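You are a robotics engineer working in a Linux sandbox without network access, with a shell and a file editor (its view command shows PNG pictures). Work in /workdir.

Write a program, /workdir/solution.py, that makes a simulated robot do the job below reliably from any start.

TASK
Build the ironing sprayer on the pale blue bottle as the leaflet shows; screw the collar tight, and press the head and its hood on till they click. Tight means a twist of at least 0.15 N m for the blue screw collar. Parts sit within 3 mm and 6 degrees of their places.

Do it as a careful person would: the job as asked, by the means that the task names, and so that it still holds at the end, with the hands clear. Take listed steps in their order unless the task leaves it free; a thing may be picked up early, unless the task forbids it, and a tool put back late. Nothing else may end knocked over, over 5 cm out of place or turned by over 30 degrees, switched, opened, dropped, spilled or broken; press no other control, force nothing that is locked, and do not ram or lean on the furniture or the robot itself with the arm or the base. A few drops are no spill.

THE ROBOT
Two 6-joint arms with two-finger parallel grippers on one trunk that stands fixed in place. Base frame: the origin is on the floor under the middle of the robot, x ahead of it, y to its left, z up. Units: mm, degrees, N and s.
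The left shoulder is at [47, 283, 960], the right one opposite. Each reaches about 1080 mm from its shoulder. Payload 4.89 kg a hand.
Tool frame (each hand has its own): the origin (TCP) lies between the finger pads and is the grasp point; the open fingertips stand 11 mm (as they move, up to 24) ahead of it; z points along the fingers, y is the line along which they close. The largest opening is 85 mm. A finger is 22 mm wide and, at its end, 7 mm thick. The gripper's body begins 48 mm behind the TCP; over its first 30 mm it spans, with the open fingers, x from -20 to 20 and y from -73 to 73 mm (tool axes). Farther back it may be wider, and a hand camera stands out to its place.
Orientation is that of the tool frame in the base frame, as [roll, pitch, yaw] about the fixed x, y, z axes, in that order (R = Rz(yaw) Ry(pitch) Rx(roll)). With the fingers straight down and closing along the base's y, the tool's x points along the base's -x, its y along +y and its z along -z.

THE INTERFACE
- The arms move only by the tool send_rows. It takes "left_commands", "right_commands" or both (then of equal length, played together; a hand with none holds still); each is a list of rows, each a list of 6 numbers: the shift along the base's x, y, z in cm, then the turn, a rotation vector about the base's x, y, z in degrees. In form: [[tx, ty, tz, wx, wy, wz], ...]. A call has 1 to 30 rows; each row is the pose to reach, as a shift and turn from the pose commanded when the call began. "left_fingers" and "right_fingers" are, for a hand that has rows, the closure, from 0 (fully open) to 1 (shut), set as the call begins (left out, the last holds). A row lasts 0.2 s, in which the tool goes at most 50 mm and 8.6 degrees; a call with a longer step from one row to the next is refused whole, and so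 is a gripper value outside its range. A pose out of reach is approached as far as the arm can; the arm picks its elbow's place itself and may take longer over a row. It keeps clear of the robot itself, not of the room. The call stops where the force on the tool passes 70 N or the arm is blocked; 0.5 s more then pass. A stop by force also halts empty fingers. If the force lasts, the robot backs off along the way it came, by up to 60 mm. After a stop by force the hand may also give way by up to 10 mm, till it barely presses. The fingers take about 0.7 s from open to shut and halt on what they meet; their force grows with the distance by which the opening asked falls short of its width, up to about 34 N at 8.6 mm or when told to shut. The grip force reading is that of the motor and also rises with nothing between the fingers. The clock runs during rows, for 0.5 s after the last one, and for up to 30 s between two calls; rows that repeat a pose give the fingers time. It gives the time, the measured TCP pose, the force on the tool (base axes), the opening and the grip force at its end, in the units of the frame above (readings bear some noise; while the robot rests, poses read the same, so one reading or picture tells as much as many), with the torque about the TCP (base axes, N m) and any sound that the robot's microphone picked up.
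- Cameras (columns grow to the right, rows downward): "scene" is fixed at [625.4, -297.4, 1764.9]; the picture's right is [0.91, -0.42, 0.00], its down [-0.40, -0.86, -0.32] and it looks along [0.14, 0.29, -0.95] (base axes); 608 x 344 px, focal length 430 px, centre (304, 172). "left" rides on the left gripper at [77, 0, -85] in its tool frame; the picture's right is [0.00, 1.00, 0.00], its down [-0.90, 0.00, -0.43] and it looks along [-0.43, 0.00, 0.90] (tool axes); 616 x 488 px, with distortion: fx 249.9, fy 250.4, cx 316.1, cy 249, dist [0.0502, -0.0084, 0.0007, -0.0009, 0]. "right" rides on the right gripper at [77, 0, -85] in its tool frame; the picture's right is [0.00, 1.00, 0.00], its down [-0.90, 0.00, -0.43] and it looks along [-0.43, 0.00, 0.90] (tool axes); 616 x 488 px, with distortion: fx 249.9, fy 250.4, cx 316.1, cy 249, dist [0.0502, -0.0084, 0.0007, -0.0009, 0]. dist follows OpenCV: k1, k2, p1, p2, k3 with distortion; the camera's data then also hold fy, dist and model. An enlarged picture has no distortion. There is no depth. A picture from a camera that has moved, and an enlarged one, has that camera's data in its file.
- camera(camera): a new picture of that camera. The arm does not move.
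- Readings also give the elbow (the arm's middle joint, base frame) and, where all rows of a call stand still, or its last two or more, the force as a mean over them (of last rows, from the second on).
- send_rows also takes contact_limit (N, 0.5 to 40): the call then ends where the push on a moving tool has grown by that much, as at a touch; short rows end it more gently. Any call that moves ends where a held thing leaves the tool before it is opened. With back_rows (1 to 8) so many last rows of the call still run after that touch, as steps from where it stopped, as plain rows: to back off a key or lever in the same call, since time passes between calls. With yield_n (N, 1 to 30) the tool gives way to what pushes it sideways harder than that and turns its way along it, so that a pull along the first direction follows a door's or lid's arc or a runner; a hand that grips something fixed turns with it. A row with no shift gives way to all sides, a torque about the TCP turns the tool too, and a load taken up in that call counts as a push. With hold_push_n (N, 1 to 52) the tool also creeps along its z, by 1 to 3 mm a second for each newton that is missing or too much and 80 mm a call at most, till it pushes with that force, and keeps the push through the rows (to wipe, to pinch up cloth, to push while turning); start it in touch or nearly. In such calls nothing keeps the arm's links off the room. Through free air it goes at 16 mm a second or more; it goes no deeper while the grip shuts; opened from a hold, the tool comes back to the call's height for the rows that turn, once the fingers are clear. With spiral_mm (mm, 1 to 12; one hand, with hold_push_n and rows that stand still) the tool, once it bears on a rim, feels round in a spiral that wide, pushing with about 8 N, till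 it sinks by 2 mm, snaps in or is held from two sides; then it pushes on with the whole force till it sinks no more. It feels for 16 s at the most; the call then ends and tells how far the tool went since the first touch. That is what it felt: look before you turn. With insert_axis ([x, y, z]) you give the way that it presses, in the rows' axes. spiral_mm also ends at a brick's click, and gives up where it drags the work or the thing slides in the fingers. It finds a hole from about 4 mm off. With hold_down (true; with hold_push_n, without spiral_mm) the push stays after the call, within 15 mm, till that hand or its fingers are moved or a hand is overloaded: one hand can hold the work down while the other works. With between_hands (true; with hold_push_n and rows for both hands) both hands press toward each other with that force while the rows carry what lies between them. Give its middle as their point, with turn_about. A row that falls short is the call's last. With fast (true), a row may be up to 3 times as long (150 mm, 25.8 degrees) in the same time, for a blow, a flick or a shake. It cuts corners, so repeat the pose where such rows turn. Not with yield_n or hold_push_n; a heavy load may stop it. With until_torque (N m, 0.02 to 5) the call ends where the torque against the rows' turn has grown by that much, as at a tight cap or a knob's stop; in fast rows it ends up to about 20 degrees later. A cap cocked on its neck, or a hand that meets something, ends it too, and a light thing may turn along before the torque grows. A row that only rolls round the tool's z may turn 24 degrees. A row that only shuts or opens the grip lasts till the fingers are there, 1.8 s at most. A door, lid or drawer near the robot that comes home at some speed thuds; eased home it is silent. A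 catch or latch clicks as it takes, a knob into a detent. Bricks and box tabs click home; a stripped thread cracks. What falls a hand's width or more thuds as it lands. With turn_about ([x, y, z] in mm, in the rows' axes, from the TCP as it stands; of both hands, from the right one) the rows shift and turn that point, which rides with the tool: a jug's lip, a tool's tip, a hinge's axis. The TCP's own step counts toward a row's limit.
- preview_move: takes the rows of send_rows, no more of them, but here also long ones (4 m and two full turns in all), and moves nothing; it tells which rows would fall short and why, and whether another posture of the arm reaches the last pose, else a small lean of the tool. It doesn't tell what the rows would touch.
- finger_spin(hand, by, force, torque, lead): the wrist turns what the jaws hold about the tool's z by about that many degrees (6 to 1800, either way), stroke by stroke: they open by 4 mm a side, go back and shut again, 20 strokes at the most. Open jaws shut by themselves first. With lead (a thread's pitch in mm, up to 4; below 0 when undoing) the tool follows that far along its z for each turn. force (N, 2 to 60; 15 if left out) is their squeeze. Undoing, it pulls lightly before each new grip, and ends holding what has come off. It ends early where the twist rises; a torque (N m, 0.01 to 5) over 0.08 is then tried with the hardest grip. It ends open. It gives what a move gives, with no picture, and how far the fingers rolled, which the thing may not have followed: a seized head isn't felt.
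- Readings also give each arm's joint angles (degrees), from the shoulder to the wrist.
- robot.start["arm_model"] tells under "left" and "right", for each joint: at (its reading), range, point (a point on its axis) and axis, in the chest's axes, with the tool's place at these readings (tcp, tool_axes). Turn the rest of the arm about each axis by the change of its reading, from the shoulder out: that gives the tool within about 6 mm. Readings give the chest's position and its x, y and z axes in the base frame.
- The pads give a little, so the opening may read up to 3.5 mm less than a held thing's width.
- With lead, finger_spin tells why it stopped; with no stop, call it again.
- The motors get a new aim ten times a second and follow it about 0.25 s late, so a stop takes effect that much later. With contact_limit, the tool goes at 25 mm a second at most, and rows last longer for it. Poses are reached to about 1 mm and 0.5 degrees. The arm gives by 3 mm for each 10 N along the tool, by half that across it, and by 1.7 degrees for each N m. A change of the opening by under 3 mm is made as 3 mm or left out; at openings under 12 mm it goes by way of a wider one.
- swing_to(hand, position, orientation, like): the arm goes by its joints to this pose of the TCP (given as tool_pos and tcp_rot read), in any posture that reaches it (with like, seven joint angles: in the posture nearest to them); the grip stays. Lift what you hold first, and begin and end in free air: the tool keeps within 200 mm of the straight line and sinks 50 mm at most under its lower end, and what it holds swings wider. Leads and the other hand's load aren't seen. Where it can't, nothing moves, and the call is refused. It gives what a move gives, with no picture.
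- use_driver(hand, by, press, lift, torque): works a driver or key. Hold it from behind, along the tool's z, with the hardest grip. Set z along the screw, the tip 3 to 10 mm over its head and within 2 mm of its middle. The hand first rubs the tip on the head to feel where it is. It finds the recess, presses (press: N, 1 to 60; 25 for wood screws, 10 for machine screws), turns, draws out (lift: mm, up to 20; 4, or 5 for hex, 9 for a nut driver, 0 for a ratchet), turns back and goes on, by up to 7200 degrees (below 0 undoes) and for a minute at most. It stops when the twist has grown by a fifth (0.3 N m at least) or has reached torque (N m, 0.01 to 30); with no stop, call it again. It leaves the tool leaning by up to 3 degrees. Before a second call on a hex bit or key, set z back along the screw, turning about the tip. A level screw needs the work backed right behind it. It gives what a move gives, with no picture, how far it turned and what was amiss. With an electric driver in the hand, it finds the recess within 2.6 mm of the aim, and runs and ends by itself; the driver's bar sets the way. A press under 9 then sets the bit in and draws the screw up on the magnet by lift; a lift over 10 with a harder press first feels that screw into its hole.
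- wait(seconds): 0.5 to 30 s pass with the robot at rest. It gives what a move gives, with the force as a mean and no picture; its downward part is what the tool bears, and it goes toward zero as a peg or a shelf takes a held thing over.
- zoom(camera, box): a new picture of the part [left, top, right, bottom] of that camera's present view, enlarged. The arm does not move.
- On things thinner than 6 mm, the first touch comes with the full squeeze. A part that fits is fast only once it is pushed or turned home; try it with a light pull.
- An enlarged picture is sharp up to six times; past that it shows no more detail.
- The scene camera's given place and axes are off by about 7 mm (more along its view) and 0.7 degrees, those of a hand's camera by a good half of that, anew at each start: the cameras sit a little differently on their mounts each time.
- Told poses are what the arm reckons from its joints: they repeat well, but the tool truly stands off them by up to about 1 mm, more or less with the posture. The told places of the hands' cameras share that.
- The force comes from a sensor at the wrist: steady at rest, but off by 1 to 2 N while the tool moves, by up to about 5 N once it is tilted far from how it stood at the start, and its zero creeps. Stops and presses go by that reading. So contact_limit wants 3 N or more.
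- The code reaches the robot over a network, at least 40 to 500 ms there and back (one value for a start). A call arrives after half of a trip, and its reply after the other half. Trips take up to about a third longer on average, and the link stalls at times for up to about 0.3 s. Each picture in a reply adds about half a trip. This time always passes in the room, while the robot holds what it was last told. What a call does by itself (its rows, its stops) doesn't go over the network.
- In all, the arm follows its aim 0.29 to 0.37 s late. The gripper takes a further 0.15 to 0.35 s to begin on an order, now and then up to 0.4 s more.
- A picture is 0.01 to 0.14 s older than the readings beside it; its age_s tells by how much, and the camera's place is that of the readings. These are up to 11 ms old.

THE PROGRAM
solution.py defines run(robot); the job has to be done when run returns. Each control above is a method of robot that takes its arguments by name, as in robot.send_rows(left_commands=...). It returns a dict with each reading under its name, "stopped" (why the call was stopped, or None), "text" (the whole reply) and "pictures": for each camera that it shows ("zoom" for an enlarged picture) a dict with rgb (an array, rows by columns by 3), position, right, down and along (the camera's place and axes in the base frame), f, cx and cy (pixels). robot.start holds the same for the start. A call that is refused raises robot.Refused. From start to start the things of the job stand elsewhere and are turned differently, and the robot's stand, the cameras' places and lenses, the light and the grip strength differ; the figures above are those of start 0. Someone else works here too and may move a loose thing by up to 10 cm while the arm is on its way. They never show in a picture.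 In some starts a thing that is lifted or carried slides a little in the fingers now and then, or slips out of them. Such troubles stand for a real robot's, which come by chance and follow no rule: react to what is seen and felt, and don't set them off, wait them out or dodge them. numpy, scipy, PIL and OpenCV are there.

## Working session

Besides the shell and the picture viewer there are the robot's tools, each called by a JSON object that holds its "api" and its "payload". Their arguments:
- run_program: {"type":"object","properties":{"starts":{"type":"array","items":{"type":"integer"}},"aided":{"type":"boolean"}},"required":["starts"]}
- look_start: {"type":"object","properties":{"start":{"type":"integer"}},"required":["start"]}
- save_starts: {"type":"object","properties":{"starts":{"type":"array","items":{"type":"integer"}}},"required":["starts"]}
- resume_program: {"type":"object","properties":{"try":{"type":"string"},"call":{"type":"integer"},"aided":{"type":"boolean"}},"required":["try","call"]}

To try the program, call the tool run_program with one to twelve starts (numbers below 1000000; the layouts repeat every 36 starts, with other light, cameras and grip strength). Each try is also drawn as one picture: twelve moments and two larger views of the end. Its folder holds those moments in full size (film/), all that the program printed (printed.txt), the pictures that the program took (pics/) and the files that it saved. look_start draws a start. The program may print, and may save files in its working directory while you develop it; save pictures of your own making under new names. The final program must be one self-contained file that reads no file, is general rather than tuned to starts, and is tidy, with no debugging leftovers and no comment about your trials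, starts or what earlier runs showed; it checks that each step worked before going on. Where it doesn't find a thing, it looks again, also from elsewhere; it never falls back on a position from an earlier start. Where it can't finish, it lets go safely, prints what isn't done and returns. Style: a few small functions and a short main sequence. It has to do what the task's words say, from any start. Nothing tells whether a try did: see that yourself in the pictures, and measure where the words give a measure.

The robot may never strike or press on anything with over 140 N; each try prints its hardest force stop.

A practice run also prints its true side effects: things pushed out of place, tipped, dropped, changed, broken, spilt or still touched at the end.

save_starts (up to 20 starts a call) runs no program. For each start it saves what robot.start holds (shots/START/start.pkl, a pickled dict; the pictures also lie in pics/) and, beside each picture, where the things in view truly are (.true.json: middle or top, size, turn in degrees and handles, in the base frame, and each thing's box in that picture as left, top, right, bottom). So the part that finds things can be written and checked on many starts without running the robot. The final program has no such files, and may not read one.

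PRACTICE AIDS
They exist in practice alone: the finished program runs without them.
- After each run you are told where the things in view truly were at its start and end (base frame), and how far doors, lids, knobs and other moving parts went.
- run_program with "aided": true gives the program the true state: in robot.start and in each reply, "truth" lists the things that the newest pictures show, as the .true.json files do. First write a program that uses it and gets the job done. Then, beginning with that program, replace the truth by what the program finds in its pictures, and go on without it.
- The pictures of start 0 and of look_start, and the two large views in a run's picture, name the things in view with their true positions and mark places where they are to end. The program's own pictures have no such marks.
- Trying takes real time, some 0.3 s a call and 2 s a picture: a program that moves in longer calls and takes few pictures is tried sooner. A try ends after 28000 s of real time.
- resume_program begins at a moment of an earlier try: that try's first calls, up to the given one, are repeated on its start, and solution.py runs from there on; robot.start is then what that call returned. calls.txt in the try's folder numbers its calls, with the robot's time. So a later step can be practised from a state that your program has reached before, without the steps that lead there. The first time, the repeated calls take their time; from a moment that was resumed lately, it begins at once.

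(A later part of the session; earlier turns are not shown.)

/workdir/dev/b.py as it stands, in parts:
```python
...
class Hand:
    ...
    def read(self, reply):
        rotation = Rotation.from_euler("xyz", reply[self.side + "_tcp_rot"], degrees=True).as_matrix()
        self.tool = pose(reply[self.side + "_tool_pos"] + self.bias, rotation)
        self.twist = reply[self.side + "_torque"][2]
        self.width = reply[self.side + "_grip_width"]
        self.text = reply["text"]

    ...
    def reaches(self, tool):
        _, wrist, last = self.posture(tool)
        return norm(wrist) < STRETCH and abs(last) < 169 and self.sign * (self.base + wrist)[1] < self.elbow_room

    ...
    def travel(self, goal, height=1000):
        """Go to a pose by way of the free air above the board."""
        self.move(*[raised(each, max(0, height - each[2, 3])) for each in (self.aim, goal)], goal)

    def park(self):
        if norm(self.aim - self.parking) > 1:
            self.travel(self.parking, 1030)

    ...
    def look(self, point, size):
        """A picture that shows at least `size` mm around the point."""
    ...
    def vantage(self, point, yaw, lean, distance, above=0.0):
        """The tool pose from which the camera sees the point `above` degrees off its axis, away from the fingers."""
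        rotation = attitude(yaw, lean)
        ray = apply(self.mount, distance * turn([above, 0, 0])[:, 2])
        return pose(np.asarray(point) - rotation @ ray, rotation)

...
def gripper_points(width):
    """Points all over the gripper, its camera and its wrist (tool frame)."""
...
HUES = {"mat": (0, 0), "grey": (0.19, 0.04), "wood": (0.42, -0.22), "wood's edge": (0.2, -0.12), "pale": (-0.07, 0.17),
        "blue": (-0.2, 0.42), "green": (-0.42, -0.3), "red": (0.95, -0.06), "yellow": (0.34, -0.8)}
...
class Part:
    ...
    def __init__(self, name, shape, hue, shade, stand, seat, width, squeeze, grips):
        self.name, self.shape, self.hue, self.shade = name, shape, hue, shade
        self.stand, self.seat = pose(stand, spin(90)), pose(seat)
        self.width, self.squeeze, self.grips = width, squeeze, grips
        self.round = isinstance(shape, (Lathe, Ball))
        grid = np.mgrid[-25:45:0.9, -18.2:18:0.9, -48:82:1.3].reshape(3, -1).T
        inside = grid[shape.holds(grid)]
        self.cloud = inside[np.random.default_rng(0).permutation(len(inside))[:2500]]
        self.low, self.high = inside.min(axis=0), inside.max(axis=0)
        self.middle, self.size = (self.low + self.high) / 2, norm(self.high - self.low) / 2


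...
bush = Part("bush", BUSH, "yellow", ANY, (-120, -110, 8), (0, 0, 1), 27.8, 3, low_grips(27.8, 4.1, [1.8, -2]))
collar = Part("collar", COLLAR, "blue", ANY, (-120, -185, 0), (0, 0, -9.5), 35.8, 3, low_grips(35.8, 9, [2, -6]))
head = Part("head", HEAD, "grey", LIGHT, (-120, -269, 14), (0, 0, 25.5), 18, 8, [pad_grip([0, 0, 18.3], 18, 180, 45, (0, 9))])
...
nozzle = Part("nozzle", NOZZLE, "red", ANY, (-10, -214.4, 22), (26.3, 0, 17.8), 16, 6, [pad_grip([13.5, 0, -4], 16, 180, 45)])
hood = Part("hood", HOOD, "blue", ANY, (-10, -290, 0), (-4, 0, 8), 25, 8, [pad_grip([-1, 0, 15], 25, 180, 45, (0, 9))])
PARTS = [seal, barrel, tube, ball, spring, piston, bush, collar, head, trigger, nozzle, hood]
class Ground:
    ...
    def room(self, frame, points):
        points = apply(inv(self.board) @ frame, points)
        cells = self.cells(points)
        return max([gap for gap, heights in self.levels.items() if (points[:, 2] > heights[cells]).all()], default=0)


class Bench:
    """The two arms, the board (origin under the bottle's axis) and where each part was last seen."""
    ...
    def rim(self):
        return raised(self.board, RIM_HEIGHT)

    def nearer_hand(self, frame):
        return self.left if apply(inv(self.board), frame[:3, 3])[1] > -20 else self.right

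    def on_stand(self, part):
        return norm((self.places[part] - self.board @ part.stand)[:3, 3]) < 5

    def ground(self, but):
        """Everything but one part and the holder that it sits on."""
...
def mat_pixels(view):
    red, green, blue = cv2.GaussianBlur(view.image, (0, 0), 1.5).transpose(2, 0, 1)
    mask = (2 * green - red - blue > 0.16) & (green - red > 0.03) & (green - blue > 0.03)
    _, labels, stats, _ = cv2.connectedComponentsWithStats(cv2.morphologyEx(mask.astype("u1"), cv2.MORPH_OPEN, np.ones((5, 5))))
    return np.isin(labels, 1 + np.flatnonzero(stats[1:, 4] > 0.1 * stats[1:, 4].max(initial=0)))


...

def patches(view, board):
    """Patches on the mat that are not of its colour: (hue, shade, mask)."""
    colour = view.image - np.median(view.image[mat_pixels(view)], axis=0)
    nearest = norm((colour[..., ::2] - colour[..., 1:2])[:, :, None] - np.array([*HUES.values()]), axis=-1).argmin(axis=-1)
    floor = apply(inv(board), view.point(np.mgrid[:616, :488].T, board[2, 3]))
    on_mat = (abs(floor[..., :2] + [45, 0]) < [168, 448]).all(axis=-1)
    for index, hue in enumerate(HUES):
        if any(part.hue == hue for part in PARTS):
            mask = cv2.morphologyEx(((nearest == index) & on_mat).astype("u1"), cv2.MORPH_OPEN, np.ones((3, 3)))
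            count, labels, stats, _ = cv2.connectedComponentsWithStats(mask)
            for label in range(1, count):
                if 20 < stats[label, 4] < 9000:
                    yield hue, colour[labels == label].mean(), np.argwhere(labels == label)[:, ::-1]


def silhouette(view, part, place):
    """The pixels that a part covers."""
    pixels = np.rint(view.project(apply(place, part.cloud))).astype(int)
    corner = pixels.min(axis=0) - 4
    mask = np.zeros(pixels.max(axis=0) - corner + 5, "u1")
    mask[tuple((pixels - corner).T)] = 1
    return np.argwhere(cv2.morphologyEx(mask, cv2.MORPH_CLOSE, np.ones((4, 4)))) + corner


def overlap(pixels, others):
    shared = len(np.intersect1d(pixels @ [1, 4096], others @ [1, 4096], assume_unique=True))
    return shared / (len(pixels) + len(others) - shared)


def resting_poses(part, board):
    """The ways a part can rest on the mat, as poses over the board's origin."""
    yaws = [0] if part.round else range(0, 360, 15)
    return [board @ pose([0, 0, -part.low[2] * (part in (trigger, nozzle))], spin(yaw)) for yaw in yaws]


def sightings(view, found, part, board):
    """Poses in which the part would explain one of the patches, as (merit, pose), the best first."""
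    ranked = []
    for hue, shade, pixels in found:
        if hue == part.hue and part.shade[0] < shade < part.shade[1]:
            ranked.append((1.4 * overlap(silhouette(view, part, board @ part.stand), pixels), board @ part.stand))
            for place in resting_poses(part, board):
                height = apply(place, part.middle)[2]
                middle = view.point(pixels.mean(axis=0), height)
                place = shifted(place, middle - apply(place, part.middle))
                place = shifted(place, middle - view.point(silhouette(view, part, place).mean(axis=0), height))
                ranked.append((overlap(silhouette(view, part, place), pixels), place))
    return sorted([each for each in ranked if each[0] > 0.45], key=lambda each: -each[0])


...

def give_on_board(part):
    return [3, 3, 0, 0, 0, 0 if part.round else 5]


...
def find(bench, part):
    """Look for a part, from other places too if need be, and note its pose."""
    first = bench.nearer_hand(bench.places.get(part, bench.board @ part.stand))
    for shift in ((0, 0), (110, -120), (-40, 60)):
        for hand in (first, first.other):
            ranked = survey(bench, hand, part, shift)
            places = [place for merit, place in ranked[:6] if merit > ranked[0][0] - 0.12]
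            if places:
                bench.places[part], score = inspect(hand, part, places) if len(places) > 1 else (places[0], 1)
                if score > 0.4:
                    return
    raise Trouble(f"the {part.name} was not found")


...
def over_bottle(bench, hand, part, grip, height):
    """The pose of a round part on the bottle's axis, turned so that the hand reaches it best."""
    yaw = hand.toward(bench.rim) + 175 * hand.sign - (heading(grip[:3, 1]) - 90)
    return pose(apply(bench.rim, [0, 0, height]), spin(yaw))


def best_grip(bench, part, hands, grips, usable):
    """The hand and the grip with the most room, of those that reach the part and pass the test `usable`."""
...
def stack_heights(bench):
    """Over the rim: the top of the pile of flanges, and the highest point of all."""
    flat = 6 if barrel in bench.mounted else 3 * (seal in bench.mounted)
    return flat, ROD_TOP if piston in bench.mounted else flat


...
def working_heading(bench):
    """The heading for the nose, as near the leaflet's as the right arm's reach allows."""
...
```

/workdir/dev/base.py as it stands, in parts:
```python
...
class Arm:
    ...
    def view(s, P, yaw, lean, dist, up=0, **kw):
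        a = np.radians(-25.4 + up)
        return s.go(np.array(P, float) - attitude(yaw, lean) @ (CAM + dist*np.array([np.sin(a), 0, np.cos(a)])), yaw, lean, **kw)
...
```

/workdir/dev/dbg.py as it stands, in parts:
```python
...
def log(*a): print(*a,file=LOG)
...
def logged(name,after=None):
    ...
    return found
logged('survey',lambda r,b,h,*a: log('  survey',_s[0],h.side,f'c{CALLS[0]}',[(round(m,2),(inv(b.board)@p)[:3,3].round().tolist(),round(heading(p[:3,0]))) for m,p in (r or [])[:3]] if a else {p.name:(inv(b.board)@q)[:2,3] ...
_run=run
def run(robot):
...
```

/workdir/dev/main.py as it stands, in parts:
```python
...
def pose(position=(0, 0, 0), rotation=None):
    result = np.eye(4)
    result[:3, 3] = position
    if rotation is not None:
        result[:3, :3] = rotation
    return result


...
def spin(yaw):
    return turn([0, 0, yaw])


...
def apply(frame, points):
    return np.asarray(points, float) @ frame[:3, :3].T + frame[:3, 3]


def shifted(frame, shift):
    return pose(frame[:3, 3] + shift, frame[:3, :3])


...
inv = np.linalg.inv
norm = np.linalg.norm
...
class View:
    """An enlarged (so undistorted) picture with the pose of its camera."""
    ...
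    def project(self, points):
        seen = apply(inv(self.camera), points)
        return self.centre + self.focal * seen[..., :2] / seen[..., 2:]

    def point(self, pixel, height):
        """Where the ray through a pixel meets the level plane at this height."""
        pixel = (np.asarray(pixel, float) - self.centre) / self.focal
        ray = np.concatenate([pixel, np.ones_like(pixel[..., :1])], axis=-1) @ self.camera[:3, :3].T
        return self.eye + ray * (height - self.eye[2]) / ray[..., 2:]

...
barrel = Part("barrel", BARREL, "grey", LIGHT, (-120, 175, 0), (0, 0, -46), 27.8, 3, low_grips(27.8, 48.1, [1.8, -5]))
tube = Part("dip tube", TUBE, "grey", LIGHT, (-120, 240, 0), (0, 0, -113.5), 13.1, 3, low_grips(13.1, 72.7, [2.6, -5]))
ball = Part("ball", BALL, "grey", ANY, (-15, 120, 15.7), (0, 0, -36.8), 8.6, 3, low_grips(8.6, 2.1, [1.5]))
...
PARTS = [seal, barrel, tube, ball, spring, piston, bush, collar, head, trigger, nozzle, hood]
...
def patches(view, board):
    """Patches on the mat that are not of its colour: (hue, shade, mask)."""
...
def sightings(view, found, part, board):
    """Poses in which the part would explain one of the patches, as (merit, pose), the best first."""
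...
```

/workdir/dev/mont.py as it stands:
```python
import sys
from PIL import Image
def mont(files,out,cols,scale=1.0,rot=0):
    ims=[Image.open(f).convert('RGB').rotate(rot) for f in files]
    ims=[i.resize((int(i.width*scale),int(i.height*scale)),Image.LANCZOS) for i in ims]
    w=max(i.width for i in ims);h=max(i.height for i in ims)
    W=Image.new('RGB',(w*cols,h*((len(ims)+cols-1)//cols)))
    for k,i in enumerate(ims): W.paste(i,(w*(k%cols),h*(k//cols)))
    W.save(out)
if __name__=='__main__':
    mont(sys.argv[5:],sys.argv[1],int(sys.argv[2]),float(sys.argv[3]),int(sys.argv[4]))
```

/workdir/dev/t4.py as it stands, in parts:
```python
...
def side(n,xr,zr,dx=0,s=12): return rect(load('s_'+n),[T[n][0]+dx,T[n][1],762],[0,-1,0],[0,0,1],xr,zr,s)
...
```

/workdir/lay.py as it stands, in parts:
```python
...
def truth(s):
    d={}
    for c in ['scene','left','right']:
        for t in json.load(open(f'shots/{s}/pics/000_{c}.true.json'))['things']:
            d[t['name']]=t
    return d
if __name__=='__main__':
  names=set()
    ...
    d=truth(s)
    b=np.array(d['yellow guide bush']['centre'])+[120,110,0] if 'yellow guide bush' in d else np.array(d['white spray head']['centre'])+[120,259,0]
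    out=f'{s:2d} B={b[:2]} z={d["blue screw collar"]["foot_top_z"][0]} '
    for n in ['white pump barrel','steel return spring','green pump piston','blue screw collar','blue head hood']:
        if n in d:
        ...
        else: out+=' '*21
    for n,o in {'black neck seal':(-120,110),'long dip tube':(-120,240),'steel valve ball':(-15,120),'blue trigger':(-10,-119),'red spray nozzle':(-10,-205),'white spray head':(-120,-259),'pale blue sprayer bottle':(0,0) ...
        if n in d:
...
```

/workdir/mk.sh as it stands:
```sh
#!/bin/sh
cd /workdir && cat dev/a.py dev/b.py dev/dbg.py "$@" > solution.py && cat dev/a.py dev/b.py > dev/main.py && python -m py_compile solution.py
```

View /workdir/pics/m0.png

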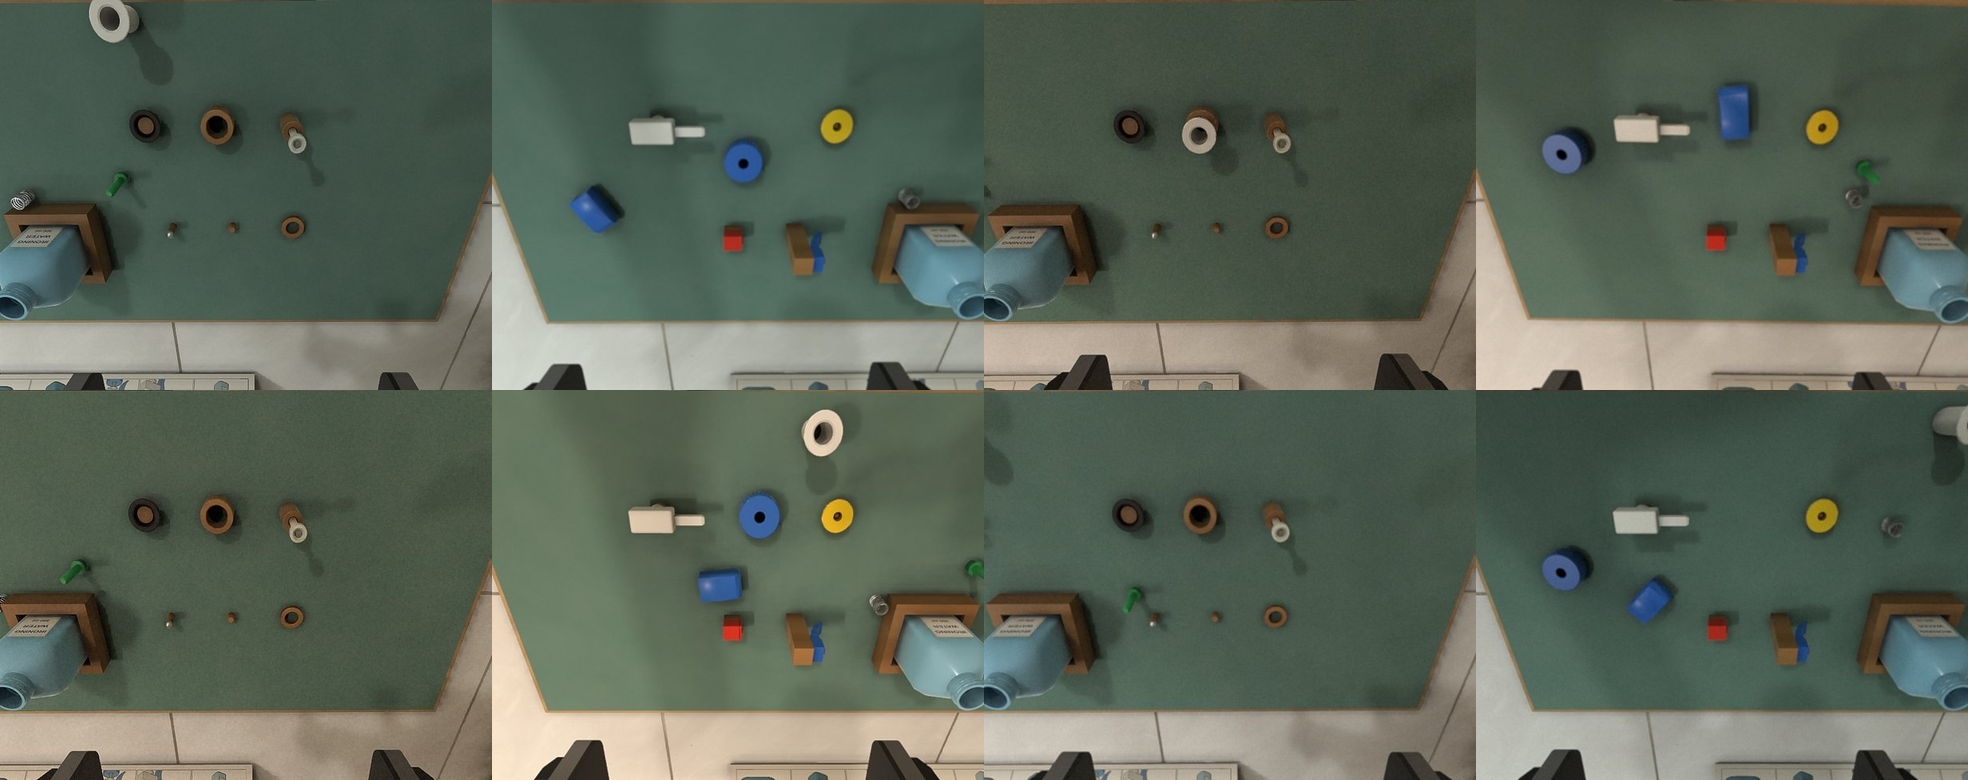

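```bash
cd /workdir && cat > dev/u1.py <<'E'
import sys; sys.path.insert(0,'dev'); sys.path.insert(0,'.')
from main import *
import main, pickle, glob, time
from lay import truth
np.set_printoptions(precision=1,suppress=True,linewidth=170)
NAMES={'seal':'black neck seal','barrel':'white pump barrel','dip tube':'long dip tube','ball':'steel valve ball','spring':'steel return spring','piston':'green pump piston','bush':'yellow guide bush','collar':'blue screw collar','head':'white spray head','trigger':'blue trigger','nozzle':'red spray nozzle','hood':'blue head hood'}
def load(f):
    d,board=pickle.load(open(f,'rb'))
    return View(dict(rgb=cv2.imdecode(d['rgb'],1),f=d['f'],cx=d['c'][0]+.5,cy=d['c'][1]+.5),d['tool'],d['camera'],[]),board
if __name__=='__main__':
  res={p.name:[[],[]] for p in PARTS}
  for d in sorted(glob.glob('runs/028_start*')):
    s=int(d.split('start')[1]); T=truth(s)
    for f in sorted(glob.glob(d+'/survey*.pkl')):
        v,board=load(f); found=list(patches(v,board))
        for p in PARTS:
            c=np.array(T[NAMES[p.name]]['centre'] if NAMES[p.name] in T else apply(board@p.stand,p.middle))
            r=sightings(v,found,p,board)
            ok=[(m,q) for m,q in r if norm(apply(q,p.middle)[:2]-c[:2])<10]
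            bad=[(m,q) for m,q in r if norm(apply(q,p.middle)[:2]-c[:2])>=10]
            px=v.project(c)
            if (px>5).all() and (px<[611,483]).all(): res[p.name][0].append(f'{ok[0][0]:.2f}' if ok else f'MISS{s}')
            if bad and bad[0][0]>.55: res[p.name][1].append(f'{s}:{bad[0][0]:.2f}{(inv(board)@bad[0][1])[:2,3].round().astype(int).tolist()}'.replace(' ',''))
  for k,(a,b) in res.items(): print(k,*a); print('    false',*b)
E
time python dev/u1.py
```

```text
seal 1.17 1.01 1.12 1.10 1.14 0.87 1.08 1.02 0.91 1.05 1.07 1.06
    false
barrel 0.90 0.93 0.88 1.17 0.87 0.85 0.93 0.82 0.90 MISS35 1.19 0.87
    false 12:0.56[-23,-10] 14:0.55[-23,-11] 26:0.55[-23,-10] 29:0.55[-24,9] 4:0.55[-23,-10] 8:0.56[-23,-11]
dip tube 0.96 0.96 0.95 0.96 0.97 0.94 0.96 0.99 1.00 0.94 0.99 0.99
    false
ball 0.99 0.88 0.86 0.93 1.00 0.80 0.91 0.92 0.77 0.89 0.87 0.84
    false 18:0.58[115,98] 2:0.66[114,-97] 26:0.71[114,95] 29:0.58[-40,-53] 4:0.70[115,-97]
spring 0.94 0.94 0.96 0.89 0.92 MISS19 MISS2 0.93 1.10 0.92 0.74 MISS33 0.93 0.95 0.87 0.92
    false 0:0.66[-104,246] 12:0.68[-105,248] 14:0.63[-104,248] 18:0.70[-105,248] 19:0.67[-105,247] 2:0.61[-107,247] 26:0.66[-105,247] 29:0.66[-105,248] 33:0.64[-105,248] 35:0.65[-105,247] 4:0.68[-105,248] 8:0.66[-105,247]
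piston 0.88 0.92 0.91 1.03 0.88 MISS19 0.93 0.94 0.90 0.89 0.91 0.95 0.89 0.91
    false
bush 1.23 1.20 1.22 1.14 1.23 1.24 1.17 1.12 1.18 1.09 1.26 1.20
    false
collar 0.92 0.92 0.92 0.70 0.91 0.90 0.91 1.02 0.92 0.90 0.91 0.90
    false 0:0.62[-120,-162] 12:0.61[-48,-343] 14:0.70[-79,-179] 18:0.62[-131,-190] 19:0.63[-144,-174] 2:0.67[-67,-352] 26:0.71[31,-328] 29:0.64[-54,-218] 33:0.67[-38,-259] 35:0.68[-36,-275] 4:0.68[-58,-256] 8:0.70[-37,-348]
head 1.12 1.12 1.07 1.07 1.09 1.15 1.11 1.06 1.14 1.07 1.12 1.10
    false 0:0.75[-13,-23] 0:0.77[-13,23] 12:0.73[-14,-23] 12:0.76[-14,21] 14:0.75[-13,-24] 14:0.76[-13,22] 18:0.75[-14,-23] 18:0.77[-14,21] 19:0.74[-13,-23] 19:0.76[-13,22] 2:0.70[-15,-22] 2:0.76[-12,22] 26:0.76[-14,-23] 29:0.73[-14,-24] 29:0.75[-15,21] 33:0.73[-14,24] 35:0.73[-13,-24] 35:0.77[-15,21] 4:0.74[-14,-23] 4:0.75[-13,22] 8:0.74[-14,-24] 8:0.78[-13,22]
trigger 0.99 1.08 1.03 0.97 1.04 1.09 1.02 1.05 0.91 0.99 1.06 1.06
    false 14:0.71[1,-117] 18:0.55[-97,-341] 2:0.71[2,-118] 33:0.65[1,-116] 4:0.70[1,-117] 8:0.79[0,-118]
nozzle 1.18 1.22 1.25 1.23 1.22 1.26 1.27 1.25 1.08 1.24 1.21 1.28
    false
hood 0.88 0.88 0.88 0.88 0.88 0.90 0.93 0.90 0.89 0.88 0.90 0.91
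    false 0:0.74[-40,-346] 12:0.66[-138,-160] 14:0.77[-32,-362] 18:0.68[-93,-347] 19:0.70[-65,-237] 2:0.70[-72,-194] 26:0.69[-79,-166] 29:0.67[-120,-181] 33:0.67[-103,-169] 35:0.73[-69,-356] 4:0.72[-83,-346] 8:0.69[-88,-194]
real	0m9.422s
user	0m8.949s
sys	0m1.331s
```

```bash
cd /workdir && python dev/mont.py pics/m0.png 3 1 0 runs/028_start{19,2,33}/survey0{1,2}.jpg
```

```text
(no output)
```

View /workdir/pics/m0.png

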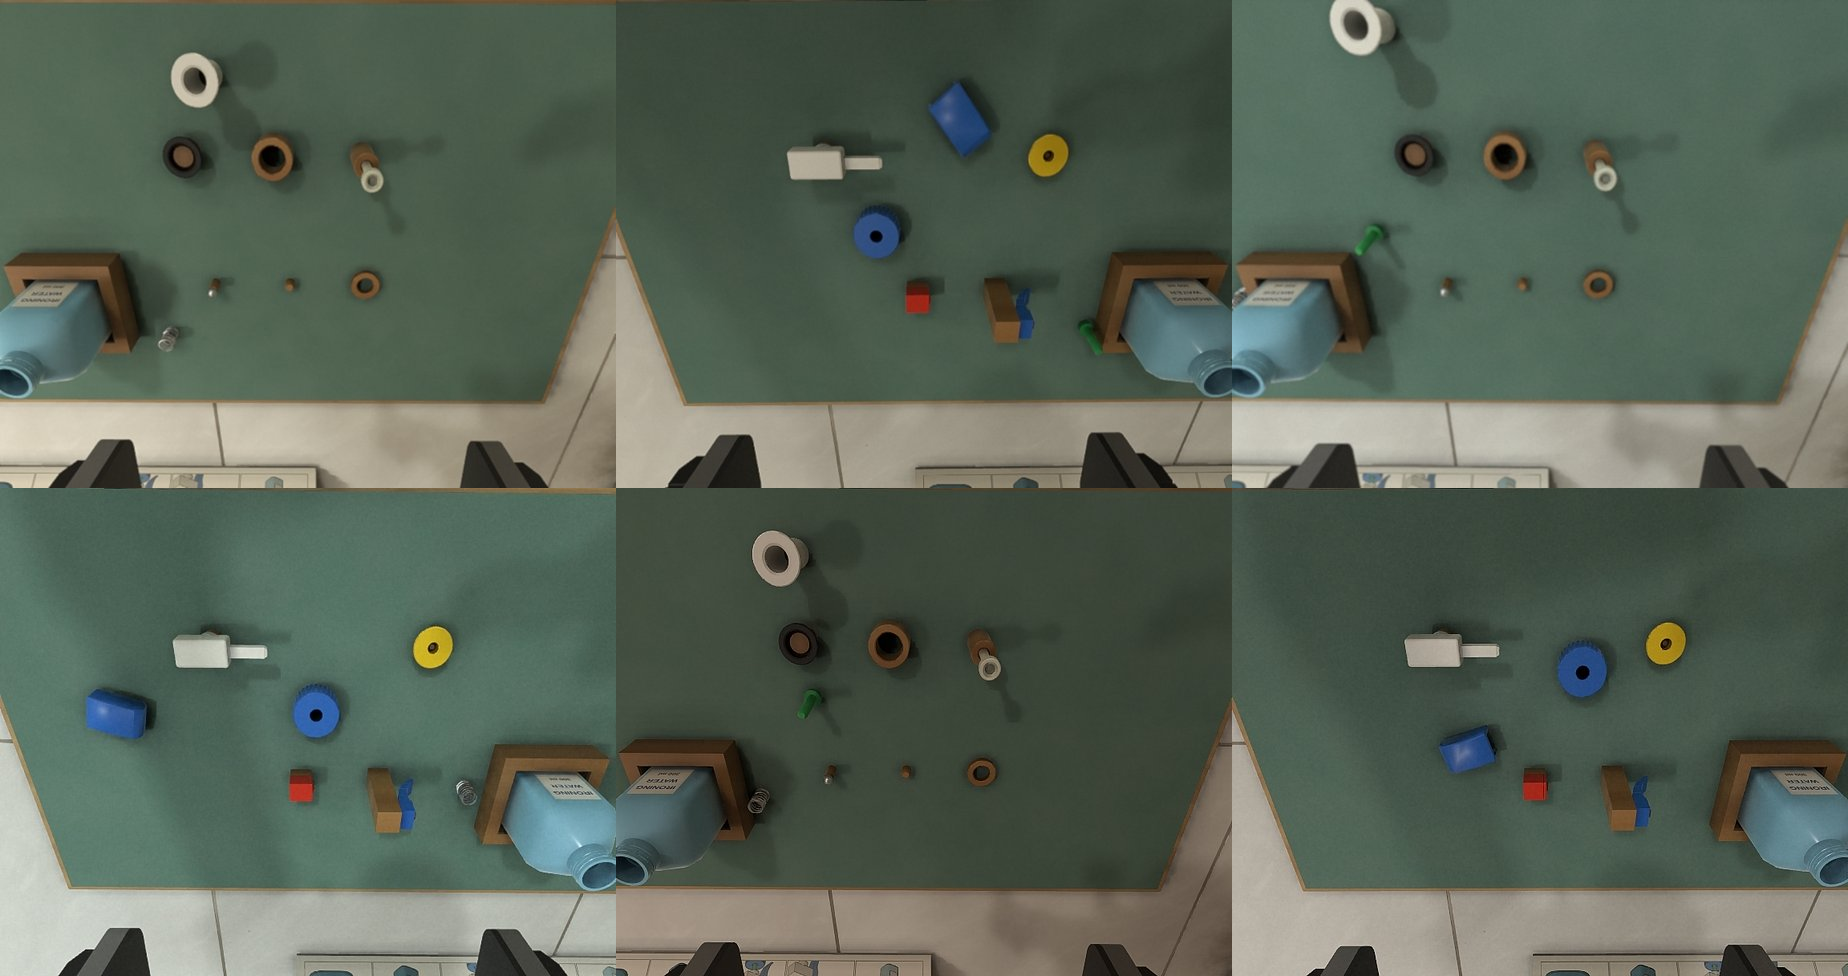

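```bash
cd /workdir && python - <<'E'
import re
s=open('dev/b.py').read()
a=s.index('def patches(view, board):'); b=s.index('def silhouette(')
s=s[:a]+'''def patches(view, board):
    """Patches on the mat that are not of its colour: (hue, shade, pixels)."""
    colour = view.image - np.median(view.image[mat_pixels(view)], axis=0)
    nearest = norm((colour[..., ::2] - colour[..., 1:2])[:, :, None] - np.array([*HUES.values()]), axis=-1).argmin(axis=-1)

    def level(height):
        return apply(inv(board), view.point(np.mgrid[:616, :488].T, board[2, 3] + height))[..., :2]

    on_mat = (abs(level(0) + [45, 0]) < [160, 444]).all(axis=-1)
    for height, radius in ((40, 28), (65, 28), (90, 28), (125, 22), (165, 30)):
        on_mat &= norm(level(height), axis=-1) > radius
    for index, hue in enumerate(HUES):
        mask = cv2.morphologyEx(((nearest == index) & on_mat).astype("u1"), cv2.MORPH_OPEN, np.ones((3, 3)))
        count, labels, stats, _ = cv2.connectedComponentsWithStats(mask)
        for label in range(1, count):
            if 20 < stats[label, 4] < 9000 and any(part.hue == hue for part in PARTS):
                yield hue, colour[labels == label].mean(), np.argwhere(labels == label)[:, ::-1]


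'''+s[b:]
a=s.index('def sightings('); b=s.index('def give_on_board(')
s=s[:a]+'''def explanations(view, pixels, part, board):
    """How well the part, on its holder or loose on the mat, would account for a patch: (merit, pose)."""
    if part.stand is not None:
        yield 1.4 * overlap(silhouette(view, part, board @ part.stand), pixels), board @ part.stand
    for place in resting_poses(part, board):
        height = apply(place, part.middle)[2]
        middle = view.point(pixels.mean(axis=0), height)
        place = shifted(place, middle - apply(place, part.middle))
        place = shifted(place, middle - view.point(silhouette(view, part, place).mean(axis=0), height))
        yield overlap(silhouette(view, part, place), pixels), place


def sightings(view, parts, board):
    """For each part, the poses in which it accounts for a patch as well as any part does; the best first."""
    seen = {part: [] for part in parts}
    for hue, shade, pixels in patches(view, board):
        options = [(merit, place, part) for part in parts if part.hue == hue and part.shade[0] < shade < part.shade[1]
                   for merit, place in explanations(view, pixels, part, board)]
        for merit, place, part in options:
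            if merit > max(0.6, max(option[0] for option in options) - 0.1):
                seen[part].append((merit, place))
    return {part: sorted(ranked, key=lambda each: -each[0]) for part, ranked in seen.items() if ranked}


def survey(bench, hand, shift=(0, 0)):
    """Look over the hand's half of the board and note where the loose parts are. Returns their sightings."""
    spot = apply(bench.board, [-70, 185 * hand.sign, 0])
    hand.other.park()
    hand.travel(shifted(hand.vantage(spot, 0, -10, 400, 15), [shift[0], shift[1] * hand.sign, 0]), 1030)
    seen = sightings(hand.look(spot, 215), [part for part in PARTS if part not in bench.mounted], bench.board)
    bench.places.update({part: ranked[0][1] for part, ranked in seen.items() if ranked[0][0] > 0.7})
    return seen


'''+s[b:]
s=s.replace('''    first = bench.nearer_hand(bench.places.get(part, bench.board @ part.stand))
    for shift in ((0, 0), (110, -120), (-40, 60)):
        for hand in (first, first.other):
            ranked = survey(bench, hand, part, shift)
            places = [place for merit, place in ranked[:6] if merit > ranked[0][0] - 0.12]
''','''    first = bench.nearer_hand(bench.places.get(part, bench.board))
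    for shift in ((0, 0), (110, -120), (-40, 60)):
        for hand in (first, first.other):
            ranked = survey(bench, hand, shift).get(part, [])
            places = [place for merit, place in ranked[:6] if merit > ranked[0][0] - 0.1]
''')
s=s.replace('self.stand, self.seat = pose(stand, spin(90)), pose(seat)','self.stand, self.seat = stand and pose(stand, spin(90)), pose(seat)')
s=s.replace('ANY, (-120, -185, 0), (0, 0, -9.5)','ANY, None, (0, 0, -9.5)').replace('ANY, (-10, -290, 0), (-4, 0, 8)','ANY, None, (-4, 0, 8)')
s=s.replace('''        return norm((self.places[part] - self.board @ part.stand)[:3, 3]) < 5''','''        return part.stand is not None and norm((self.places[part] - self.board @ part.stand)[:3, 3]) < 5''')
open('dev/b.py','w').write(s)
d=open('dev/dbg.py').read()
a=d.index("logged('survey'"); b=d.index('_run=run')
d=d[:a]+"logged('survey',lambda r,b,h,*a: log('  survey',_s[0],h.side,f'c{CALLS[0]}',' '.join(f'{p.name}:{k[0][0]:.2f}x{len(k)}'+('' if p.stand is not None and abs(k[0][1]-b.board@p.stand).max()<.01 else str((inv(b.board)@k[0][1])[:2,3].round().astype(int).tolist())) for p,k in r.items())))\n"+d[b:]
open('dev/dbg.py','w').write(d)
u=open('dev/u1.py').read()
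u=u.replace("found=list(patches(v,board))","seen=sightings(v,PARTS,board)").replace("r=sightings(v,found,p,board)","r=seen.get(p,[])").replace("f'{ok[0][0]:.2f}'","f'{ok[0][0]:.2f}x{len(ok)}'")
open('dev/u1.py','w').write(u)
E
./mk.sh && time python dev/u1.py
```

```text
seal 1.17x1 1.01x1 1.12x1 1.10x1 1.14x1 0.87x1 1.08x1 1.02x1 0.91x1 1.05x1 1.07x1 1.06x1
    false
barrel 0.87x1 0.93x1 0.88x1 1.17x1 0.87x1 0.79x1 0.93x1 0.82x1 0.90x1 MISS35 1.19x1 0.75x1
    false
dip tube 0.96x1 0.96x1 0.95x1 0.96x1 0.97x1 0.94x1 0.96x1 0.99x1 1.00x1 0.94x1 0.99x1 0.99x1
    false
ball 0.99x1 0.88x1 0.86x2 0.93x1 1.00x1 0.80x2 0.91x2 0.92x2 0.77x2 0.89x2 0.87x1 0.84x2
    false
spring 0.94x1 0.94x1 0.96x1 0.89x1 0.92x1 MISS19 MISS2 0.93x1 1.10x1 0.92x1 0.74x1 MISS33 0.93x1 0.95x1 0.87x1 0.92x1
    false
piston 0.88x1 0.92x1 0.91x1 1.03x1 0.88x1 MISS19 0.93x1 0.94x1 0.90x1 0.89x1 0.91x1 0.95x1 0.89x1 0.91x1
    false
bush 1.23x1 1.20x1 1.22x1 1.14x1 1.23x1 1.24x1 1.17x1 1.12x1 1.18x1 1.09x1 1.26x1 1.20x1
    false
collar 0.92x1 0.92x1 0.92x1 0.70x1 0.91x1 0.90x1 0.91x1 0.88x1 0.92x1 0.90x1 0.91x1 0.90x1
    false
head 1.12x1 1.12x1 1.07x1 1.07x1 1.09x1 1.15x1 1.11x1 1.06x1 1.14x1 1.07x1 1.12x1 1.10x1
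    false
trigger 0.99x1 1.08x1 1.03x1 0.97x1 1.04x1 1.09x1 1.02x1 1.05x1 0.91x1 0.99x1 1.06x1 1.06x1
    false
nozzle 1.18x1 1.22x1 1.25x1 1.23x1 1.22x1 1.26x1 1.27x1 1.25x1 1.08x1 1.24x1 1.21x1 1.28x1
    false
hood 0.88x4 0.88x4 0.88x4 0.88x4 0.88x4 0.90x6 0.93x4 0.90x4 0.89x4 0.88x4 0.90x4 0.91x6
    false 18:0.68[-93,-347]
real	0m12.345s
user	0m11.821s
sys	0m1.488s
```

```bash
cd /workdir && sed -i 's/yield 1.4 \* overlap/yield 1.6 * overlap/' dev/b.py && ./mk.sh && cat > dev/u2.py <<'E'
import sys; sys.path.insert(0,'dev'); sys.path.insert(0,'.')
from u1 import *
class Fake: start=pickle.load(open('shots/0/start.pkl','rb'))
def make(s):
    T=truth(s); b=Bench(Fake)
    B=np.array(T['yellow guide bush']['centre'])+[120,110,0] if 'yellow guide bush' in T else np.array(T['white spray head']['centre'])+[120,259,0]
    b.board=pose([B[0],B[1],762]); b.left.elbow_room=B[1]+490
    for p in PARTS:
        if p in (barrel,spring,piston,collar,hood):
            t=T[NAMES[p.name]]; b.places[p]=pose([*t['centre'][:2],762],spin(0 if p.round else t['yaw']+180))
        else: b.places[p]=b.board@p.stand
    return b
if __name__=='__main__':
  for s in map(int,sys.argv[1:]) if sys.argv[1:] else range(36):
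    b=make(s); out=f'{s:2d} {b.board[:2,3].astype(int)} h{working_heading(b):.0f}'
    for p in PARTS:
        flat,highest=stack_heights(b)
        if p in PARTS[:8]:
            hands=sorted(b.hands,key=lambda h:h is not b.nearer_hand(b.places[p])); us=lambda hand,grip: hand.reaches(over_bottle(b,hand,p,grip,highest+10)@grip)
        else: hands=[b.right]; us=lambda h,g:True
        c=best_grip(b,p,hands,p.grips,us)
        if c:
            k=[i for i,g in enumerate(p.grips) if g is c[1]][0]; room=b.ground(p).room(b.places[p]@c[2],np.vstack([gripper_points(p.width),gripper_points(p.width+9)]))
            out+=f' {p.name[:3]}:{c[0].side[0].upper()}{k}r{room}'
        else: out+=f' {p.name[:3]}:----'
        b.mounted.append(p); b.places[p]=b.rim@p.seat if p in PARTS[:9] else b.rim@head.seat@p.seat
    print(out,flush=True)
E
time python dev/u2.py
```

```text
 0 [835   0] h88 sea:L0r8 bar:L0r8 dip:L0r8 bal:L0r8 spr:L0r8 pis:L1r8 bus:R0r8 col:R0r8 hea:---- tri:R0r8 noz:---- hoo:R0r5
 1 [785 100] h88 sea:L0r8 bar:R0r8 dip:L0r8 bal:L0r8 spr:L0r8 pis:L0r8 bus:R0r8 col:R0r8 hea:R0r8 tri:R0r8 noz:R0r8 hoo:R0r8
 2 [885  50] h88 sea:L0r8 bar:L0r8 dip:L0r8 bal:L0r8 spr:R0r2 pis:L0r8 bus:R0r8 col:R0r8 hea:---- tri:R0r8 noz:R0r8 hoo:R0r8
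 3 [885 100] h76 sea:L0r8 bar:R0r8 dip:L0r8 bal:L0r3 spr:R0r8 pis:L0r8 bus:R0r8 col:R0r8 hea:R0r8 tri:R0r8 noz:R0r8 hoo:----
 4 [885 100] h76 sea:L0r8 bar:L0r8 dip:L0r8 bal:L0r8 spr:L0r8 pis:L0r8 bus:R0r8 col:R0r8 hea:R0r8 tri:R0r8 noz:R0r8 hoo:----
 5 [785   0] h88 sea:L1r8 bar:L0r8 dip:L0r8 bal:L0r8 spr:L0r8 pis:L0r8 bus:R0r8 col:R0r8 hea:---- tri:R0r8 noz:---- hoo:----
 6 [885  50] h88 sea:L0r8 bar:L0r8 dip:L0r8 bal:L0r8 spr:R0r8 pis:L0r8 bus:R0r8 col:R0r8 hea:---- tri:R0r8 noz:R0r8 hoo:----
 7 [885  50] h88 sea:L0r8 bar:L0r8 dip:L0r8 bal:L0r8 spr:L0r8 pis:L0r8 bus:R0r8 col:R0r8 hea:---- tri:R0r8 noz:R0r8 hoo:----
 8 [935  50] h52 sea:L0r8 bar:L0r8 dip:L0r8 bal:L0r8 spr:---- pis:L0r8 bus:R0r8 col:R0r8 hea:---- tri:R0r8 noz:R0r8 hoo:----
 9 [835 150] h88 sea:L0r8 bar:L0r8 dip:L0r8 bal:L0r5 spr:L0r8 pis:L0r8 bus:R0r8 col:R2r8 hea:R0r8 tri:R0r8 noz:R0r8 hoo:R0r8
10 [835   0] h88 sea:L0r8 bar:L0r8 dip:L0r8 bal:L0r8 spr:L0r8 pis:R0r8 bus:R0r8 col:R0r8 hea:---- tri:R0r8 noz:---- hoo:----
11 [835   0] h88 sea:L0r8 bar:R0r8 dip:L0r8 bal:L0r8 spr:L0r8 pis:L0r8 bus:R0r8 col:R0r8 hea:---- tri:R0r8 noz:---- hoo:----
12 [885 150] h32 sea:L0r8 bar:L0r8 dip:L0r8 bal:L0r8 spr:L0r8 pis:R0r8 bus:R0r8 col:R0r8 hea:R0r8 tri:R0r8 noz:R0r8 hoo:R0r8
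13 [835 150] h88 sea:L0r8 bar:L0r8 dip:L0r8 bal:L0r8 spr:L0r8 pis:L0r8 bus:R0r8 col:R0r8 hea:R0r8 tri:R0r8 noz:R0r8 hoo:R0r1
14 [885   0] h88 sea:L0r8 bar:R0r8 dip:L0r8 bal:L0r8 spr:L0r8 pis:L0r8 bus:R0r8 col:R0r8 hea:---- tri:R0r8 noz:---- hoo:----
15 [885   0] h88 sea:L0r8 bar:L0r8 dip:L0r8 bal:L0r8 spr:L0r8 pis:L1r8 bus:R0r8 col:R0r8 hea:---- tri:R0r8 noz:---- hoo:----
16 [885   0] h88 sea:L0r8 bar:R0r8 dip:L0r8 bal:L0r8 spr:L0r8 pis:L0r8 bus:R0r8 col:R0r8 hea:---- tri:R0r8 noz:---- hoo:----
17 [935  50] h52 sea:L0r8 bar:R0r8 dip:L0r8 bal:L0r8 spr:L0r8 pis:L1r8 bus:R0r8 col:R0r8 hea:---- tri:R0r8 noz:R0r8 hoo:----
18 [885 100] h76 sea:L0r8 bar:L0r8 dip:L0r8 bal:L0r8 spr:R2r1 pis:R0r8 bus:R0r8 col:R0r8 hea:R0r8 tri:R0r8 noz:R0r8 hoo:----
19 [785 100] h88 sea:L0r8 bar:L0r8 dip:L0r8 bal:L0r8 spr:L0r8 pis:R0r5 bus:R0r8 col:R0r8 hea:R0r8 tri:R0r8 noz:R0r8 hoo:----
20 [835 150] h88 sea:L0r8 bar:L0r8 dip:L0r8 bal:L0r8 spr:L0r8 pis:L0r8 bus:R0r8 col:R0r8 hea:R0r8 tri:R0r8 noz:R0r8 hoo:R0r8
21 [835   0] h88 sea:L0r8 bar:L0r8 dip:L0r8 bal:L0r8 spr:L1r3 pis:L0r8 bus:R0r8 col:R0r8 hea:---- tri:R0r8 noz:---- hoo:----
22 [785 150] h88 sea:L0r8 bar:L0r8 dip:L0r8 bal:L0r8 spr:R0r8 pis:L0r8 bus:R0r8 col:R0r8 hea:R0r8 tri:R0r8 noz:R0r8 hoo:----
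23 [835 100] h88 sea:L0r8 bar:L0r8 dip:L0r8 bal:L0r8 spr:L0r8 pis:L0r8 bus:R0r8 col:R0r8 hea:R0r8 tri:R0r8 noz:R0r8 hoo:R0r8
24 [785   0] h88 sea:L0r8 bar:L0r8 dip:L0r8 bal:L0r1 spr:L0r8 pis:L0r8 bus:R0r8 col:R0r8 hea:---- tri:R0r8 noz:---- hoo:----
25 [835  50] h88 sea:L0r8 bar:L0r8 dip:L0r8 bal:L0r8 spr:L1r3 pis:R0r8 bus:R0r8 col:R0r8 hea:---- tri:R0r8 noz:R0r8 hoo:----
26 [785 150] h88 sea:L0r8 bar:L0r8 dip:L0r8 bal:L0r8 spr:L0r8 pis:L0r8 bus:R0r8 col:R0r8 hea:R0r8 tri:R0r8 noz:R0r8 hoo:R0r8
27 [785   0] h88 sea:L0r8 bar:R0r8 dip:L0r8 bal:L0r8 spr:L0r8 pis:L0r8 bus:R0r8 col:R0r8 hea:---- tri:R0r8 noz:---- hoo:R0r8
28 [835 100] h88 sea:L0r8 bar:L0r8 dip:L0r8 bal:L1r8 spr:L0r8 pis:L0r8 bus:R0r8 col:R0r8 hea:R0r8 tri:R0r8 noz:R0r8 hoo:R0r5
29 [935   0] h74 sea:L0r8 bar:R0r8 dip:L0r8 bal:L0r8 spr:---- pis:L0r8 bus:R0r8 col:R0r8 hea:---- tri:R0r8 noz:---- hoo:----
30 [835 150] h88 sea:L0r8 bar:R0r8 dip:L0r8 bal:L0r8 spr:L0r8 pis:L0r8 bus:R0r8 col:R0r8 hea:R0r8 tri:R0r8 noz:R0r8 hoo:----
31 [835   0] h88 sea:L0r8 bar:L0r8 dip:L0r8 bal:L0r5 spr:R0r8 pis:L0r8 bus:R0r8 col:R0r8 hea:---- tri:R0r8 noz:---- hoo:----
32 [835 100] h88 sea:L0r8 bar:L0r8 dip:L0r8 bal:L0r8 spr:R0r8 pis:L0r8 bus:R0r8 col:R0r8 hea:R0r8 tri:R0r8 noz:R0r8 hoo:R0r8
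33 [785  50] h88 sea:L1r3 bar:L0r8 dip:L0r8 bal:L0r8 spr:L1r1 pis:L0r8 bus:R0r8 col:R0r8 hea:---- tri:R0r8 noz:R0r8 hoo:----
34 [835 100] h88 sea:L0r8 bar:L0r8 dip:L0r8 bal:L0r8 spr:L1r3 pis:R0r8 bus:R0r8 col:R0r8 hea:R0r8 tri:R0r8 noz:R0r8 hoo:R0r5
35 [835 100] h88 sea:L0r8 bar:L0r8 dip:L0r8 bal:L0r8 spr:R0r8 pis:L0r8 bus:R0r8 col:R0r8 hea:R0r8 tri:R0r8 noz:R0r8 hoo:R0r5
real	1m54.725s
user	1m54.634s
sys	0m0.848s
```

```bash
cd /workdir && grep -n "def corner_grip\|def low_grip\|ahead\|def pinch" -A3 dev/core.py dev/exp.py runs/01[2-7]_start5/solution.py | grep -v fingertip\( | cut -c1-220 | head -50; python dev/mont.py pics/m0.png 6 0.5 0 $(for s in $(seq 0 35); do echo shots/$s/pics/000_scene.png; done)
```

```text
dev/core.py:190:    """How far the fingertips stand ahead of the TCP at this opening."""
dev/core.py-191-    return np.sqrt(57.5 ** 2 - (width / 2 - 5.5) ** 2) - 33
dev/core.py-192-
dev/core.py-193-
--
dev/exp.py:2:# shape, foot, radius, height, grip width, low, ahead, sink
dev/exp.py-3-P={'seal':(SEAL,8,14,9,27.8,2.5,1.8),'barrel':(BARREL,0,14,52,27.8,45.5,1.8),'tube':(TUBE,0,7,80,13.1,69,2.6),'ball':(BALL,15.7,5,8.6,8.6,0,1.5),
dev/exp.py-4-   'spring':(SPRING,0,7,24,12.6,13,3),'piston':(PISTON,0,7,46,7.2,31,4),'bush':(BUSH,8,14,8,27.8,1.5,1.8),
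dev/exp.py-5-   'collar':(COLLAR,0,18,21.5,35.8,3,2),'head':(HEAD,14,32,27),'hood':(HOOD,0,23,23),'trigger':(TRIGGER,17,10,55),'nozzle':(NOZZLE,14,12,16)}
dev/exp.py:6:def grip_pose(at,yaw,width,low,ahead,lean=35):
dev/exp.py-7-    R=attitude(yaw,lean)
dev/exp.py-9-def home(h): return pose([500,310*h.sign,1080],attitude(-50*h.sign,-20))
dev/exp.py-10-def travel(h,goal,z):
dev/exp.py-11-    h.move(raised(h.aim,max(0,z-h.aim[2,3])),raised(goal,max(0,z-goal[2,3])),goal)
--
dev/exp.py:24:    shape,foot,_,height,w,low,ahead=P[name]; o=h.other
dev/exp.py-25-    dz=rims[h.side][2,3]-886.5
dev/exp.py-26-    at=np.array([*T[name][:2],762+foot+dz]); rim=rims[h.side]
dev/exp.py-27-    y0=heading(rim[:3,3]-h.base)+h.sign*(165+10)
--
dev/exp.py:30:        g=grip_pose(at,yaw,w,low,ahead)
dev/exp.py-31-        if h.reaches(g): c=clearance(apply(g,pts),obstacles(name)); best.append((min(c,10)-.01*abs(h.yaw(g)-y0),yaw,c))
dev/exp.py:32:    _,yaw,c=max(best); print('yaw',yaw,'clear',c,'place yaw',y0,h.posture(grip_pose(rim[:3,3],y0,w,low,ahead))[2])
dev/exp.py:33:    g=grip_pose(at,yaw,w,low,ahead)
dev/exp.py-34-    h.open_to(w+20)
dev/exp.py-35-    travel(h,raised(g,35+height-low),990)
dev/exp.py-36-    v=h.look(at+[0,0,height],20)
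--
dev/exp.py:38:    g=grip_pose(seen[:3,3],yaw,w,low,ahead)
dev/exp.py-39-    h.open_to(w+12)
dev/exp.py-40-    h.move(raised(g,15)); h.settle(g); print('at grip',h.tool[:3,3]-g[:3,3],h.force)
dev/exp.py-41-    h.open_to(w-sq); print('width',h.width,h.reply[h.side+'_grasp_force'],h.force)
--
dev/exp.py:44:    over=grip_pose(rim[:3,3]+[0,0,mouth+10],y0,w,low,ahead)
dev/exp.py-45-    side=shifted(over,38*spin(y0)[:,0])
dev/exp.py-46-    travel(h,side,max(990,over[2,3]+40)); print('width',h.width)
dev/exp.py-47-    watch(o,rim)
--
runs/012_start5/solution.py:191:    """How far the fingertips stand ahead of the TCP at this opening."""
runs/012_start5/solution.py-192-    return np.sqrt(57.5 ** 2 - (width / 2 - 5.5) ** 2) - 33
runs/012_start5/solution.py-193-
runs/012_start5/solution.py-194-
--
runs/012_start5/solution.py:520:# shape, foot, radius, height, grip width, low, ahead, sink
runs/012_start5/solution.py-521-P={'seal':(SEAL,8,14,9,27.8,2.5,1.8),'barrel':(BARREL,0,14,52,27.8,45.5,1.8),'tube':(TUBE,0,7,80,13.1,69,2.6),'ball':(BALL,15.7,5,8.6,8.6,0,1.5),
runs/012_start5/solution.py-522-   'spring':(SPRING,0,7,24,12.6,13,3),'piston':(PISTON,0,7,46,7.2,31,4),'bush':(BUSH,8,14,8,27.8,1.5,1.8),
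runs/012_start5/solution.py-523-   'collar':(COLLAR,0,18,21.5),'head':(HEAD,14,32,27),'hood':(HOOD,0,23,23),'trigger':(TRIGGER,17,10,55),'nozzle':(NOZZLE,14,12,16)}
runs/012_start5/solution.py:524:def grip_pose(at,yaw,width,low,ahead,lean=35):
runs/012_start5/solution.py-525-    R=attitude(yaw,lean)
runs/012_start5/solution.py-527-def home(h): return pose([500,310*h.sign,1080],attitude(-50*h.sign,-20))
```

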